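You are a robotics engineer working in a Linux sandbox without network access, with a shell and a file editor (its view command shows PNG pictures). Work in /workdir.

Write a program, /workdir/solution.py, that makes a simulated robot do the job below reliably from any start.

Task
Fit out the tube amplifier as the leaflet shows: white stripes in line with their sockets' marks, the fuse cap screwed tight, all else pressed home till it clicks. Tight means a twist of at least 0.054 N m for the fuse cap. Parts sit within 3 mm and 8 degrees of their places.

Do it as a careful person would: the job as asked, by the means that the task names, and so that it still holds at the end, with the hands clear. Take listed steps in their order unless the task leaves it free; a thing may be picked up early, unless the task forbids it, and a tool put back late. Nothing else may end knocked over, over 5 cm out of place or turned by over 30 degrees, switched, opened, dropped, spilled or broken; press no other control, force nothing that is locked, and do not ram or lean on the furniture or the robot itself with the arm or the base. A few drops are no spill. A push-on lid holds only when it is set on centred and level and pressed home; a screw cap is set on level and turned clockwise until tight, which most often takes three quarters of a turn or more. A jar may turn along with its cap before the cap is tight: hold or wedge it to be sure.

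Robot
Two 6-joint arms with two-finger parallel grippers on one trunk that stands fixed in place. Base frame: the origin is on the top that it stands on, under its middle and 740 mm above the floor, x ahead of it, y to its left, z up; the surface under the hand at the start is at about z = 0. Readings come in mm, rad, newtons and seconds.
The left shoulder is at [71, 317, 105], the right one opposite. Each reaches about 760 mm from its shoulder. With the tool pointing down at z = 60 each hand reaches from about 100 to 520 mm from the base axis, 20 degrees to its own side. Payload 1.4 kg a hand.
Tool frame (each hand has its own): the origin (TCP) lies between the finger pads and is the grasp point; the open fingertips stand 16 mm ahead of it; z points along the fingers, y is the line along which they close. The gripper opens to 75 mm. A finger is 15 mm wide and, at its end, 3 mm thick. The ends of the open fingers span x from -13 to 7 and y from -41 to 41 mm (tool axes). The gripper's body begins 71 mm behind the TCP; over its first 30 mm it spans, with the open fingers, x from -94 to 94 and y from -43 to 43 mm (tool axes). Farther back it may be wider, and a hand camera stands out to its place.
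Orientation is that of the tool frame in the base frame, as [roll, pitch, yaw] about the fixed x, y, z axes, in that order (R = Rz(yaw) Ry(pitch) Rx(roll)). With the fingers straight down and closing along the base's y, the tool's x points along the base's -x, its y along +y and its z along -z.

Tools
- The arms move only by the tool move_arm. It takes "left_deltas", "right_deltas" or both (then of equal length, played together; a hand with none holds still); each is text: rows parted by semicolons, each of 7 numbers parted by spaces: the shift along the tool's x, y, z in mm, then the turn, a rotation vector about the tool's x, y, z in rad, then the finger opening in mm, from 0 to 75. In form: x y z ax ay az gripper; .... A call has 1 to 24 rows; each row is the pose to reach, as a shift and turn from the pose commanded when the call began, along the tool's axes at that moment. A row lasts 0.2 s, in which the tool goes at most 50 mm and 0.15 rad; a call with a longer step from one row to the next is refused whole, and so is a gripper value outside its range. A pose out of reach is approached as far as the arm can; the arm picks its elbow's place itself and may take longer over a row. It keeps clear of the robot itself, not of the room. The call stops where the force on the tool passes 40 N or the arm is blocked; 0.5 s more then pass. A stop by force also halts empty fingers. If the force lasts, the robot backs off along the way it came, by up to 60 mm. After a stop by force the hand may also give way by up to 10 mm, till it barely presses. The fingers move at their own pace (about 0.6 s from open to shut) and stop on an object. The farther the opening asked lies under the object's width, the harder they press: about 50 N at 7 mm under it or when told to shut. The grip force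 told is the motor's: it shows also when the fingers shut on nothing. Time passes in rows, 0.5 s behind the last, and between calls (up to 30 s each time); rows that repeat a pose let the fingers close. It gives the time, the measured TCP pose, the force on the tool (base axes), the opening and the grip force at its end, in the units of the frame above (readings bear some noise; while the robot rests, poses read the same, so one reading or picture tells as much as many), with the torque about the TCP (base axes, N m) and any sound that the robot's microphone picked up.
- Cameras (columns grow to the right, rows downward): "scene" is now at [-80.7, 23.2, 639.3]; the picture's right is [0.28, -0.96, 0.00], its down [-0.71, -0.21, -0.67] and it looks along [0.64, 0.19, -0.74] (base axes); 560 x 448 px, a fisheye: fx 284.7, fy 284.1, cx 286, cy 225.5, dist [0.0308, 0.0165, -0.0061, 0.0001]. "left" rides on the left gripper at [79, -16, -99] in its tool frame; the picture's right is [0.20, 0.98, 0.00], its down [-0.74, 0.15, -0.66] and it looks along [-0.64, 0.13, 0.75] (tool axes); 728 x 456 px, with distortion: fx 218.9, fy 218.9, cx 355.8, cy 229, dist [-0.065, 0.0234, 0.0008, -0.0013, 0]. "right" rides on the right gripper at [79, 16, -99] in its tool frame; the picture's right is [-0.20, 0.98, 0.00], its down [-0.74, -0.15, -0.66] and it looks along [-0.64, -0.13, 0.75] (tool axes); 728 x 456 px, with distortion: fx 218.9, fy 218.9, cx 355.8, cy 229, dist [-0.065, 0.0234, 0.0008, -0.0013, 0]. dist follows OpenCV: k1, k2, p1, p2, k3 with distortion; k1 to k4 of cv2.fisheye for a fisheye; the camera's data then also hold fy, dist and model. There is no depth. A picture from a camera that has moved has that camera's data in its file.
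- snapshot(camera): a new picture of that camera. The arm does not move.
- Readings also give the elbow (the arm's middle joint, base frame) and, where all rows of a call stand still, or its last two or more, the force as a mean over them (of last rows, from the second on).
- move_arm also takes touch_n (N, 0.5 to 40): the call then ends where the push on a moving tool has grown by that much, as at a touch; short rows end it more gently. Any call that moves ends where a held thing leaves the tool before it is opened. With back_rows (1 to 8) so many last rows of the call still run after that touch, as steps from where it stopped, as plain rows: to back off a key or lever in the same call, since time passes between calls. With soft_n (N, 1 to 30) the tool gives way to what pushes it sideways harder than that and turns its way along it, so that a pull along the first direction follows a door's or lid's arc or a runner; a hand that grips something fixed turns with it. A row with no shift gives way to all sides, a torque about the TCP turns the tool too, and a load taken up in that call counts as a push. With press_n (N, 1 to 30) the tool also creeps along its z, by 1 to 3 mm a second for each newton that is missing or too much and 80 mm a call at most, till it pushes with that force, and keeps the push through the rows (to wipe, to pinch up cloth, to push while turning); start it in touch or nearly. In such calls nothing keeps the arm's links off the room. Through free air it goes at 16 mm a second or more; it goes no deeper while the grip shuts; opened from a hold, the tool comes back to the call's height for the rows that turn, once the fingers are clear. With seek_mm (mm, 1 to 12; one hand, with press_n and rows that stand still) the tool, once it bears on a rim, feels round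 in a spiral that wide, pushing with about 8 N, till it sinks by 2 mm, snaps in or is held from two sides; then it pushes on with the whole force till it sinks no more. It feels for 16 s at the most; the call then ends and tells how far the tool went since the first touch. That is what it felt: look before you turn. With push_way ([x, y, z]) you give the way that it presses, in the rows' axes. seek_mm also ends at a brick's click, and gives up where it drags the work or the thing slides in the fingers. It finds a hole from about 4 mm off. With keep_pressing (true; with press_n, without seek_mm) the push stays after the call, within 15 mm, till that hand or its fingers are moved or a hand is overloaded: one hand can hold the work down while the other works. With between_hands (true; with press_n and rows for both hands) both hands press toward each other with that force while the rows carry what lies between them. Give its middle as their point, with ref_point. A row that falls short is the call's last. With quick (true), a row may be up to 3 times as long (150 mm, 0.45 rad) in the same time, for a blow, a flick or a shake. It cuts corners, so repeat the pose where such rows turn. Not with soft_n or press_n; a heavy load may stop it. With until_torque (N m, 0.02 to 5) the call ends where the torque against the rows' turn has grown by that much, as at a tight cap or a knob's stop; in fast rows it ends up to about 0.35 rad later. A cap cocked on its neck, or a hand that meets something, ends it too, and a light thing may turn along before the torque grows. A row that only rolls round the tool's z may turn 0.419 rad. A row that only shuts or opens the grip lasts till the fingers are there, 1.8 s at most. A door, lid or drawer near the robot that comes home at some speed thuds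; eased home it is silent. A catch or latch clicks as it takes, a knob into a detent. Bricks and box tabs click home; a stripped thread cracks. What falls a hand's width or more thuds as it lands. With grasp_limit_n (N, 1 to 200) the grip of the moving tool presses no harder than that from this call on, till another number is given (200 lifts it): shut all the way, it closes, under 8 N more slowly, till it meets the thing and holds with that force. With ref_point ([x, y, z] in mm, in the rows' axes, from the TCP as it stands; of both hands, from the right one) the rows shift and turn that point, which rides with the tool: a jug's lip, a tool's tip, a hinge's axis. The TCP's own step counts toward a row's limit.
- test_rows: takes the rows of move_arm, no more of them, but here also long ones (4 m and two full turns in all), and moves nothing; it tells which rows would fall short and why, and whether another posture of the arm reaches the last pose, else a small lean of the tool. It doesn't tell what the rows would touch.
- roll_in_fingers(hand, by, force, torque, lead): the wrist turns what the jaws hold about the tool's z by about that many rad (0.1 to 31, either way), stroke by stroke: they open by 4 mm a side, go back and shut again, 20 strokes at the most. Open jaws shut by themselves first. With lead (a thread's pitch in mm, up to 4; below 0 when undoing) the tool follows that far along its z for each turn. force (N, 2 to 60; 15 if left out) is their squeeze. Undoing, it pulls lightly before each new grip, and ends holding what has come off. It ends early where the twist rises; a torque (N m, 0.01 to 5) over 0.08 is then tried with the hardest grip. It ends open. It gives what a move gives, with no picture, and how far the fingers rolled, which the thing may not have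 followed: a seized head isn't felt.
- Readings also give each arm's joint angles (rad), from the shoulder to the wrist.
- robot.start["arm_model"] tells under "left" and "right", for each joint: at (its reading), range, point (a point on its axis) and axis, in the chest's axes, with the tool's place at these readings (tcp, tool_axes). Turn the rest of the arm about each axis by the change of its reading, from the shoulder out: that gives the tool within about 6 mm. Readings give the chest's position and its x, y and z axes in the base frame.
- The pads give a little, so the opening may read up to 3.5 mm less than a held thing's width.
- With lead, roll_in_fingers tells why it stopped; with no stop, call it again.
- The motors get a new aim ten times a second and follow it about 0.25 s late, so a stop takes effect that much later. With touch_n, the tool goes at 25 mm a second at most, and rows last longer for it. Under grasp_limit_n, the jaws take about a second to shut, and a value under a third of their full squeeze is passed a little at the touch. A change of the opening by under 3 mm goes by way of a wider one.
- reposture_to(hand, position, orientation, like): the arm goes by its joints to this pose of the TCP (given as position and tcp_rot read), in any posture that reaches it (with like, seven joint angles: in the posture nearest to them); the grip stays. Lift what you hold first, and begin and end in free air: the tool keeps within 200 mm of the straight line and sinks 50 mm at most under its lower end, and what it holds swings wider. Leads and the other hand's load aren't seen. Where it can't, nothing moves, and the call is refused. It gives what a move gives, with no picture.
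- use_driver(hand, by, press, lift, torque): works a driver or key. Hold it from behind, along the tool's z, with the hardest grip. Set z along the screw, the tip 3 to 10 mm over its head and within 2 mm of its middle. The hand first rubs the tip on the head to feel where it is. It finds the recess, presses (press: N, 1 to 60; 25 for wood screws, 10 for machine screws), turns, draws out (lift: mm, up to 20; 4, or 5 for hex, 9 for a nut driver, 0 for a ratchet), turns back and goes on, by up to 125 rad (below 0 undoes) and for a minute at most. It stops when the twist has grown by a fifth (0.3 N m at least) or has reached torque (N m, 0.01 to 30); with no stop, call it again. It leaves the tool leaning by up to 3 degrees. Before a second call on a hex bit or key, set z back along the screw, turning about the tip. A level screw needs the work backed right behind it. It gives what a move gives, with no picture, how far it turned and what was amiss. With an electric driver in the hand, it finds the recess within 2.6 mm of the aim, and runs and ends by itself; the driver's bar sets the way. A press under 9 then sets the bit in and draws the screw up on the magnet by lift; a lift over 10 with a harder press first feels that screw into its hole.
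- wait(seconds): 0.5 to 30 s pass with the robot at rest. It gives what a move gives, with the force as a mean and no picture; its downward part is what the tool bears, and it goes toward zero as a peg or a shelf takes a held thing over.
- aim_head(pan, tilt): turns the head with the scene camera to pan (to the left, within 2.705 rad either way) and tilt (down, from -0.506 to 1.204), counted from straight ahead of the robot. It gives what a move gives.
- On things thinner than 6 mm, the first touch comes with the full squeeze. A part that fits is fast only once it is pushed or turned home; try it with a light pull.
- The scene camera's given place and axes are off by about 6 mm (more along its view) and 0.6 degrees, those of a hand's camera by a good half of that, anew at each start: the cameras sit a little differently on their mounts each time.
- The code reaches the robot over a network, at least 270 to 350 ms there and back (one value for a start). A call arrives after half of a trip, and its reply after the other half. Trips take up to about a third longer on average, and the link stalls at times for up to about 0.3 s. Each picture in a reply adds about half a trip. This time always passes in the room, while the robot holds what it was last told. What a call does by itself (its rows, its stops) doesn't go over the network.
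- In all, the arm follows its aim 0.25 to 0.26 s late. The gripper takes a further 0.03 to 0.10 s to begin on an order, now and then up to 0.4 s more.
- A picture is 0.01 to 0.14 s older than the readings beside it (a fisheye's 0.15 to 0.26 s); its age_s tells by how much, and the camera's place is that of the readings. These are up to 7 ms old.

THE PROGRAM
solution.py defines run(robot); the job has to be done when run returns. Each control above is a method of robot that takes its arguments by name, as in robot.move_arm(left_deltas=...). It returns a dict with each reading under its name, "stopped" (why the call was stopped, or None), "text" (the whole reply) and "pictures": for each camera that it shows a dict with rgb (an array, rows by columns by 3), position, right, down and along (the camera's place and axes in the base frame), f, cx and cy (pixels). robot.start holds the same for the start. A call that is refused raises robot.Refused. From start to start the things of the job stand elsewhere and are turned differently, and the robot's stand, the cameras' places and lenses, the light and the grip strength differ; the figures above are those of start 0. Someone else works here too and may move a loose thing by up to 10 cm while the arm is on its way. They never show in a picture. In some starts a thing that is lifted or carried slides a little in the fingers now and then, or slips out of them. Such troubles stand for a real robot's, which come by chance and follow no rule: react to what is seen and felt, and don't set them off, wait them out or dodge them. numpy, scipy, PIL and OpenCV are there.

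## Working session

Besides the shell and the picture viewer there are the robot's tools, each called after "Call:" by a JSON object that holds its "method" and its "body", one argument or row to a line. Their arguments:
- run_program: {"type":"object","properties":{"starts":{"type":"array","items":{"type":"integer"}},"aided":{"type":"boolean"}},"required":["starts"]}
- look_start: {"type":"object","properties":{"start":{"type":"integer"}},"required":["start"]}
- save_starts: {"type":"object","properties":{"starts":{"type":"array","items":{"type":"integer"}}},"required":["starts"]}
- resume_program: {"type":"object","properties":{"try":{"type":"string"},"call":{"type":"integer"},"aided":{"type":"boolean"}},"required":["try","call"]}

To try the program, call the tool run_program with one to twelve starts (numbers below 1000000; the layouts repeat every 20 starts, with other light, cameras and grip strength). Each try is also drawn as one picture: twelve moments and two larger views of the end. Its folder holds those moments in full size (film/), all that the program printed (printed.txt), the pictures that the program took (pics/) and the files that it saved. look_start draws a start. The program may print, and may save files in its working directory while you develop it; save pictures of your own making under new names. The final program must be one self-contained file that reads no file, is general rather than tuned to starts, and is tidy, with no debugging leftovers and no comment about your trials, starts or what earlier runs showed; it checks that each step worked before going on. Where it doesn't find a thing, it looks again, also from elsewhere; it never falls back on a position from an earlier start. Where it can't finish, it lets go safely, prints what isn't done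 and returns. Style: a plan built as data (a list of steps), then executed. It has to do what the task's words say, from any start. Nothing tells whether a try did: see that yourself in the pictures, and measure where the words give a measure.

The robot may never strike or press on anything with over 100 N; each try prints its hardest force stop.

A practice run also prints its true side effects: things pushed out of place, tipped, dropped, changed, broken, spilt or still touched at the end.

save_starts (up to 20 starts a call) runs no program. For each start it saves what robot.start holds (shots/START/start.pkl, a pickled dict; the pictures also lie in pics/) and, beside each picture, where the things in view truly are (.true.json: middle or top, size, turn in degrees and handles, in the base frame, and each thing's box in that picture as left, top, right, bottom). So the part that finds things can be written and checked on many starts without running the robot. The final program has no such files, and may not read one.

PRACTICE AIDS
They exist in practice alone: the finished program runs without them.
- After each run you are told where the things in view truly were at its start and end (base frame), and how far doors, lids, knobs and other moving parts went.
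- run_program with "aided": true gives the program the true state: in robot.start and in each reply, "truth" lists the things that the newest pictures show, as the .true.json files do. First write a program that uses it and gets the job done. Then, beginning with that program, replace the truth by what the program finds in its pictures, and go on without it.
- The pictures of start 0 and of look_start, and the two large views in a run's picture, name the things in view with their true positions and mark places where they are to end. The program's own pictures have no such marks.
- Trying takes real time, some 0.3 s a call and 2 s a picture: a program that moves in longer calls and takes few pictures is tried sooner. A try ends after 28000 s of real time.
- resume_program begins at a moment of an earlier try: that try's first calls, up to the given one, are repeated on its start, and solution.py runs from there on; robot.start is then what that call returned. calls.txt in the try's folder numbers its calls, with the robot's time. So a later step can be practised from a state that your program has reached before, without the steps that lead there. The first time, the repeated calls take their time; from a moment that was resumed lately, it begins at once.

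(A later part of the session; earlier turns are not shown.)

```bash
cd /workdir && cat dev/debug.py && cat dev/mk.sh && cat dev/ed.py && cat dev/lib.py && cat dev/slidetest.py && cat dev/slidesum.py && cat dev/stripe2.py
```

```text
# ---- development only
import pickle, time, traceback
np.set_printoptions(precision=2, suppress=True, linewidth=220)
SHOTS, CALLS, LINES = [], [], []
def deg(s): return np.r_[s[:3], np.degrees(s[3:])]
def say(*a):
    LINES.append('[%4d %6.1f] ' % (SPY.n, SPY.t) + ' '.join(str(x) for x in a))
def save():
    open('log.txt', 'w').write('\n'.join(LINES) + '\n'); pickle.dump((CALLS, SHOTS), open('log.pkl', 'wb'))
class Spy:
    def __init__(s, robot): s.r = robot; s.start = robot.start; s.Refused = robot.Refused; s.n = 0; s.t = 0; s.truth = None
    def __getattr__(s, name):
        f = getattr(s.r, name)
        def call(**kw):
            try: r = f(**kw)
            except s.Refused as e:
                say('   REFUSED', name, e); raise
            s.n += 1; s.t = r.get('time', s.t); s.last = r
            CALLS.append((s.n, name, {k: v for k, v in kw.items()}, {k: v for k, v in r.items() if k not in ('pictures', 'text', 'truth')}))
            if r.get('pictures'): s.truth = r.get('truth')
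            known = ('left_', 'right_', 'chest', 'head pan', 'time', 'left joints', 'right joints', 'taken')
            extra = [l for l in r['text'].split('\n') if not l.startswith(known)]
            if extra or r['stopped']: say('   <%s>' % name, r['stopped'], '|', ' | '.join(extra))
            return r
        return call
def hook(cls, name, before=None, after=None):
    f = getattr(cls, name)
    def g(self, *a, **k):
        state = before(self, *a, **k) if before else None
        try: r = f(self, *a, **k)
        except Trouble as e:
            say('   TROUBLE in', name, ':', e); raise
        if after: after(self, state, r, *a, **k)
        return r
    setattr(cls, name, g)
def hl(T): return 'heading %.0f lean %.0f' % (np.degrees(heading_of(T)), np.degrees(np.arccos(-T[2, 2])))
def shot(cell, arm, picture, **more):
    if not hasattr(picture, 'shot'):
        picture.shot = dict(n=SPY.n, hand=arm.name, truth=SPY.truth); SHOTS.append(picture.shot)
    picture.shot.update(mount=arm.mount.copy(), width=arm.width, tool=arm.tool, joints=arm.joints.copy(), held=arm.held and arm.held.name, hold=arm.hold, taken=arm.taken, offsets=arm.offsets,
                        stations=[s.pose for s in cell.bench.stations], parts={p.name: (p.station and p.station.name, p.pose) for p in cell.bench.parts.values()}, **more)
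def _sight(c, before, f, arm, station, picture, but=(), fresh=False):
    say('   sight', arm.name, station.name, 'fresh' * fresh, 'support %.2f n %d' % (f.support, f.count) if f else 'FAILED', deg(step_of(inverse(before) @ inverse(station.pose) @ arm.tool)))
    shot(c, arm, picture, station=station.name, but=[p.name for p in but], before=before)
hook(Cell, 'sight', lambda c, arm, station, *a, **k: inverse(station.pose) @ arm.tool, _sight)
def _fit_part(c, _, r, arm, picture, part, at, root, start=None):
    say('      fit_part', part.name, 'support %.2f n %d' % (r[0].support, r[0].count), deg(step_of(inverse(at) @ r[1])))
    shot(c, arm, picture); picture.shot.setdefault('fits', []).append((part.name, at, r[1], r[0].support))
hook(Cell, 'fit_part', None, _fit_part)
def truth_line(c, arm):
    if not SPY.truth or not arm.held: return ''
    T = {}
    ch = [t for t in SPY.truth if t['name'] == 'amplifier chassis']
    if not ch: return ''
    C = flat_pose(*ch[0]['centre'][:2], 0, np.radians(ch[0]['yaw'] + 90))
    mine = inverse(c.bench.chassis.pose) @ arm.tool @ arm.hold; mid = apply(mine, arm.held.kind.height / 2 * UP)
    t = min(SPY.truth, key=lambda t: np.linalg.norm(apply(inverse(C), t['centre']) - mid))
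    return '| truth %s minus mine %s tilt %s/%.1f yaw %.0f/%.0f' % (t['name'], apply(inverse(C), t['centre']) - mid, t['tilt'], np.degrees(tilt_of(mine)), np.degrees(wrap(np.radians(t['yaw'] - ch[0]['yaw']))), np.degrees(yaw_of(mine)))
def _hold(c, before, f, arm, picture):
    mine = inverse(arm.held.seat) @ inverse(c.bench.chassis.pose) @ arm.tool @ arm.hold
    say('   hold step', deg(step_of(inverse(before) @ arm.hold)), 'foot', mine[:3, 3], truth_line(c, arm)); shot(c, arm, picture)
hook(Cell, 'see_hold', lambda c, arm, p: arm.hold, _hold)
hook(Cell, 'locate', None, lambda c, _, r, s, p: say('locate', s.name, r, s.pose[:2, 3], round(np.degrees(yaw_of(s.pose)), 1)))
hook(Cell, 'find', None, lambda c, _, r, arm, pic, part, *a, **k: say('   FIND', part.name, r, part.pose[:3, 3]))
hook(Cell, 'travel', lambda c, arm, goal, *a, **k: say('  travel', arm.name, goal[:3, 3].round(), hl(goal)))
hook(Arm, 'approach', None, lambda a, _, r, goal, *x, **k: say('   approach miss', (a.tool - goal)[:3, 3], 'sag', a.sag * 1000))
hook(Arm, 'find_mount', None, lambda a, _, r, p: say('   mount', a.name, a.mount_known, a.mount[:3, 3]))
hook(Arm, 'shut', None, lambda a, _, r, f: say('   shut: width', a.width, 'force', SPY.last[a.name + '_grip_force']))
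hook(Fitter, 'take', lambda c, part: say('TAKE', part.name))
hook(Fitter, 'insert', lambda c, arm, part, *a, **k: say('INSERT', part.name))
hook(Fitter, 'leave', lambda c, arm, part, *a, **k: say('LEAVE', part.name))
SINKING = []
def _sink_end(c, _, r, arm, part, *a, **k):
    SINKING.clear(); say('  SINK', part.name, r)
hook(Fitter, 'sink', lambda c, arm, part, *a, **k: SINKING.append((c, part)), _sink_end)
hook(Fitter, 'turn_cap', lambda c, arm, part, *a, **k: SINKING.append((c, part)), _sink_end)
hook(Fitter, 'recover', lambda c, part, trouble: (SINKING.clear(), say('RECOVER', part.name, trouble)))
_stripe = stripe_angle
def stripe_angle(picture, view):
    a = _stripe(picture, view); eye = inverse(view)[:3, 3]
    say('      stripe', a and round(np.degrees(a), 1), 'seen from %.0f' % np.degrees(wrap(np.arctan2(eye[1], eye[0]) - np.pi))); return a
def _play(arm, _, r, aims, *a, **k):
    if SINKING:
        part = SINKING[0][1]
        mine = inverse(part.seat) @ inverse(CELL.bench.chassis.pose) @ arm.tool @ arm.hold
        say('      rows', len(aims), 'foot', deg(step_of(mine)), 'F', SPY.last[arm.name + '_ft_force'], 'Tz', arm.twist, 'w', arm.width)
hook(Arm, 'play', None, _play)
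def _init(c, _, r, robot):
    global CELL; CELL = c
hook(Cell, '__init__', None, _init)
_run = run
def run(robot):
    global SPY
    SPY = Spy(robot)
    try: _run(SPY)
    except Exception:
        say(traceback.format_exc()); print(traceback.format_exc()[-400:])
    say('END cpu %.0f' % time.process_time()); print('ended at', SPY.n, SPY.t); save()
#!/bin/bash
# dev/mk.sh experiment.py : builds solution.py for an experiment
cd /workdir; cat src/[a-y]_*.py dev/debug.py "$@" > solution.py; python3 -m py_compile solution.py
def sub(path, old, new):
    path = '/workdir/' + (path if '/' in path else __import__('glob').glob('/workdir/src/' + path + '_*.py')[0][9:])
    s = open(path).read(); assert s.count(old) == 1, (path, old, s.count(old)); open(path, 'w').write(s.replace(old, new))
import pickle, glob, json, sys, os, time
for f in sorted(glob.glob('/workdir/src/[a-y]_*.py')): exec(open(f).read())
exec(open('/workdir/dev/mont.py').read())
np.set_printoptions(precision=2,suppress=True,linewidth=200)
def deg(s): return np.r_[s[:3], np.degrees(s[3:])]
def readpose(r,h): return pose(r[h+'_position'],Rotation.from_euler('xyz',r[h+'_tcp_rot']).as_matrix())
def start_of(n): return pickle.load(open(f'/workdir/shots/{n%20}/start.pkl','rb'))
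def load(run, start=""):
    d=glob.glob(f'/workdir/runs/{run:03d}_*{start}')[0]
    return pickle.load(open(d+'/log.pkl','rb'))
def draw(pic, outlines, s=3, box=None, flip=True, gamma=.8, pad=10):
    im=np.clip((pic.rgb[...,::-1]/255.)**gamma*255,0,255).astype(np.uint8)
    if box is None:
        P=np.vstack([o[0] for o in outlines]); box=(max(0,int(P[:,0].min())-pad),max(0,int(P[:,1].min())-pad),min(pic.width,int(P[:,0].max())+pad),min(pic.height,int(P[:,1].max())+pad))
    im=cv2.resize(im[box[1]:box[3],box[0]:box[2]],None,fx=s,fy=s,interpolation=cv2.INTER_CUBIC)
    for P,w in outlines:
        w=np.ones(len(P)) if w is None else w
        for p,ww in zip(P,w):
            q=((p-box[:2]+.5)*s-.5)*16
            cv2.circle(im,(int(q[0]),int(q[1])),14,(0,255,0) if ww>.35 else (255,0,255),-1,cv2.LINE_AA,4)
    return np.ascontiguousarray(im[::-1,::-1]) if flip else im

def rundir(run, start): return '/workdir/runs/%03d_start%d' % (run, start)
def shots_of(run, start): return {s['n']: s for s in pickle.load(open(rundir(run, start) + '/log.pkl', 'rb'))[1]}
def picture_of(run, start, s, cover=True):
    d = rundir(run, start); ns = [int(l.split()[0]) for l in open(d + '/calls.txt') if 'snapshot' in l]
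    fs = sorted((f for f in os.listdir(d + '/pics') if f.endswith('.png') and not f.startswith('000_')), key=lambda f: int(f.split('_')[0]))
    f = d + '/pics/' + fs[ns.index(s['n'])][:-4]
    d = json.load(open(f + '.json')); d['rgb'] = cv2.imread(f + '.png')[..., ::-1].copy(); p = Picture(d)
    if cover:
        for points in fingers(s['width']) + [PALM]: p.cover(apply(inverse(s['mount']), points), 2)
    return p
class Stub: pass
def restore(run, start, s):
    """A Fitter in the state of a logged picture."""
    r = Stub(); r.start = start_of(start); F = Fitter(r); arm = F.left if s['hand'] == 'left' else F.right
    for st, T in zip(F.bench.stations, s['stations']): st.pose = T
    for name, (st, T) in s['parts'].items():
        p = F.bench.parts[name]; p.pose = T; p.station = next((x for x in F.bench.stations if x.name == st), None)
    arm.mount, arm.mount_known, arm.width, arm.joints, arm.offsets = s['mount'], True, s['width'], s['joints'], s['offsets']
    arm.local = inverse(arm.modelled()) @ s['tool']; arm.held = s['held'] and F.bench.parts[s['held']]; arm.hold, arm.taken = s['hold'], s['taken']
    return F, arm, picture_of(run, start, s)
def label(im, text):
    cv2.putText(im, text, (3, 14), 0, .45, (0, 255, 255), 1); return im
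exec(open('dev/lib.py').read())
D=pickle.load(open('v/held.pkl','rb')); k=int(sys.argv[1]); R=[]
drops=np.arange(-13.5,13.6,1.5)
for d in D[k::2]:
    if d['run']==18 and d['st'] in (21,23): continue
    F,arm,pic=restore(d['run'],d['st'],d['s']); part=arm.held
    pad=inverse(arm.taken)@pose(PAD); pad[:3,:3]=turn((0,0,np.arctan2(-pad[0,1],pad[1,1])))
    root=carried(pad,np.diag(spread((.45,.25,.6),(.3,.7,.01))))
    out=[]
    for z in drops:
        at=arm.tool@arm.taken@pose(z*UP)
        f,found=F.fit_part(arm,pic,part,at,root); out.append((f.support,f.count,(inverse(arm.tool@arm.taken)@found)[2,3]))
    true=(inverse(arm.taken)[:3,:3]@d['d'])[2]
    R.append((part.name,d['run'],d['st'],d['n'],true,np.array(out)))
pickle.dump(R,open('v/slide%d.pkl'%k,'wb'))
import pickle,numpy as np,collections
np.set_printoptions(precision=2,suppress=True,linewidth=200)
R=pickle.load(open('/workdir/v/slide0.pkl','rb'))+pickle.load(open('/workdir/v/slide1.pkl','rb'))
K=collections.defaultdict(list); drops=np.arange(-13.5,13.6,1.5)
for r in R: K[r[0].rstrip(' 123')].append(r)
for k,rs in K.items():
    A=np.array([r[5] for r in rs]); T=np.array([r[4] for r in rs]); print(k,len(rs),'sup',A[:,6:13,0].mean(0),'n',A[:,9,1].mean().round())
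    # margin of the true hypothesis over the best wrong one (more than 3 mm off)
    right=np.abs(A[:,:,2]-T[:,None])<1.6; wrong=np.abs(A[:,:,2]-T[:,None])>3
    S=(A[:,:,0]*A[:,:,1]+.3*15)/(A[:,:,1]+15)
    m=np.where(right,S,0).max(1)-np.where(wrong&(drops<3.1),S,0).max(1)
    print('    margin pct',np.percentile(m,[0,2,10,50]),' right sup',np.percentile(np.where(right,S,0).max(1),[0,10,50]))
exec(open('dev/lib.py').read())
D=[d for d in pickle.load(open('v/held.pkl','rb')) if d['s']['held'][:3] in('rec','cap','out')]
R=[]; radii=(16.2,16.5,16.8)
for d in D:
    F,arm,pic=restore(d['run'],d['st'],d['s']); view=inverse(arm.mount)@arm.hold; eye=inverse(view)[:3,3]
    th=np.degrees(wrap(np.arctan2(eye[1],eye[0])-np.pi)); e=[]
    for BASE_RADIUS in radii:
        a=stripe_angle(pic,view); e.append(np.nan if a is None else np.degrees(a)-d['yaw'])
    R.append((d['s']['held'][0],d['st'],d['n'],th,*e))
    if not abs(e[1])<2.2: print(R[-1])
for k in 'rco':
    A=np.array([r[1:] for r in R if r[0]==k])
    for lo in range(-80,80,10):
        m=(A[:,2]>=lo)&(A[:,2]<lo+10)
        if m.any(): print(k,lo,m.sum(),np.nanmean(A[m,3:],0),np.nanstd(A[m,3:],0))
```

```bash
cd /workdir && cat dev/collect.py dev/stats.py dev/lg.sh dev/dryall.sh; ls dev; ls runs; ls runs/019 | head; du -sh runs; df -h /workdir | tail -1
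```

```text
# caches all shots with a held part over the chassis, with the truth
exec(open('dev/lib.py').read()); exec(open('dev/slides.py').read().split("if __name__")[0].split('\n',2)[2])
out=[]
for run in eval(sys.argv[1]):
    for d in sorted(glob.glob('runs/%03d_start*'%run)):
        st=int(d.split('start')[1]); S=shots_of(run,st); first={}; count={}
        for n,s in S.items():
            if s['held'] and s.get('station')=='chassis':
                first.setdefault(s['held'],s['taken']); s['taken']=first[s['held']]; count[s['held']]=count.get(s['held'],0)+1
                r=true_hold(s)
                if r and count[s['held']]<=5: out.append(dict(run=run,st=st,n=n,s={k:v for k,v in s.items() if k not in('truth',)},d=r[1],tilt=r[2],yaw=r[3]))
pickle.dump(out,open('v/held.pkl','wb')); print(len(out))
import sys, glob, re, collections
import numpy as np
np.set_printoptions(precision=2,suppress=True,linewidth=200)
dirs=[d for r in sys.argv[1].split(',') for d in sorted(glob.glob('/workdir/runs/%03d_start*'%int(r)))]
what=sys.argv[2]
out=collections.defaultdict(list)
for d in dirs:
    L=open(d+'/log.txt').read().split('\n'); tag=d.split('/')[-1].replace('_start','_').lstrip('0'); phase=None
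    for i,l in enumerate(L):
        m=re.search(r'\] (TAKE|INSERT|LEAVE|RECOVER) (.*)',l)
        if m: phase,name=m.groups(); k=0
        if what=='leave' and phase=='LEAVE' and 'fit_part' in l:
            m=re.search(r'support (\S+) n (\d+) \[(.*)\]',l); out[name.rstrip(' 123')].append('%s/%s/%.1f'%(m[1][1:],m[2],float(m[3].split()[2])))
        if what=='take' and phase=='TAKE' and 'fit_part' in l:
            m=re.search(r'support (\S+) n (\d+) \[(.*)\]',l); out[name.rstrip(' 123')].append('%s/%s'%(m[1][1:],m[2]))
        if what=='hold' and 'truth' in l and 'hold step' in l:
            m=re.search(r'minus mine \[(.*)\] tilt (\S+)/(\S+) yaw (\S+)/(\S+)',l); v=np.array(m[1].split(),float)
            out[name.rstrip(' 123')].append(np.r_[v,float(m[2])-float(m[3]),(float(m[4])-float(m[5])+180)%360-180])
            if np.abs(v).max()>2.2 or abs(float(m[2])-float(m[3]))>3: print(tag,name,l[:12],l[l.index('|'):])
        if what=='sink' and 'SINK' in l and 'cap' not in l: out[name.rstrip(' 123')].append((tag if 'False' in l else '+'))
        if what=='trouble' and ('RECOVER' in l or 'FIND' in l or 'FAILED' in l or 'REFUSED' in l or ('<' in l and 'snap' not in l) or 'END' in l): print(tag,l[:200])
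for k,v in out.items():
    if what=='hold': v=np.array(v); print(k,len(v),'mean',v.mean(0),'sd',v.std(0),'max',np.abs(v).max(0))
    else: print(k,' '.join(v))
#!/bin/bash
# dev/lg.sh run start from to [exclude]
sed -n "/$3/,/$4/p" /workdir/runs/$(printf %03d $1)_start$2/log.txt | grep -vE "${5:-XXXX}" | sed -e 's/  */ /g' -e 's/^\[ *\([0-9]*\) [0-9. ]*\]/\1/' -e 's/\[ /[/g' -e 's/ \]/]/g' | cut -c1-${W:-175}
#!/bin/bash
cd /workdir; export OMP_NUM_THREADS=1
python3 dev/dry.py "range(0,20,2)" > v/p0.txt 2>&1 &
python3 dev/dry.py "range(1,20,2)" > v/p1.txt 2>&1; wait; cat v/p0.txt v/p1.txt | cut -c1-260
ba.py
ba1.py
ba2.py
ba3.py
ba4.py
base.py
bulbfit.py
calls.py
collect.py
debug.py
debug_old.py
dry.py
dryall.sh
e1.py
e10.py
e2.py
e3.py
e4.py
e5.py
e6.py
e7.py
e8.py
e9.py
ed.py
exp.py
fing.py
fits.py
fric.py
gap.py
geo.py
holds.py
holdz.py
kfit.py
kin.py
lg.sh
lib.py
mk.sh
mont.py
peaks.py
pics.py
pres.py
rect.py
resid.py
ringmap.py
scene.py
showmap.py
shutmove.py
slides.py
slidesum.py
slidetest.py
stats.py
stripe.py
stripe2.py
t1.py
t2.py
t3.py
t4.py
t5.py
t6.py
tools.py
truth.py
002_start1
003_start0
004_start7
005_start7
006_start7
007_start7
008_start2
008_start7
009_start2
009_start7
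010_start0
010_start11
010_start2
010_start7
011_start2
011_start7
012_start1
012_start12
012_start3
012_start4
012_start5
012_start8
013_start0
014_start1
014_start12
014_start3
014_start5
015_start0
015_start13
015_start3
015_start9
016_start0
016_start13
016_start3
016_start9
017_start0
017_start13
017_start3
017_start9
018_start20
018_start21
018_start22
018_start23
018_start24
018_start25
018_start26
018_start27
019_start28
019_start29
019_start30
019_start31
019_start32
019_start33
019_start34
019_start35
019_start36
019_start37
019_start38
019_start39
2.2G	runs
/dev/vda        252G  3.6G   78G   5% /ls: cannot access 'runs/019': No such file or directory
```

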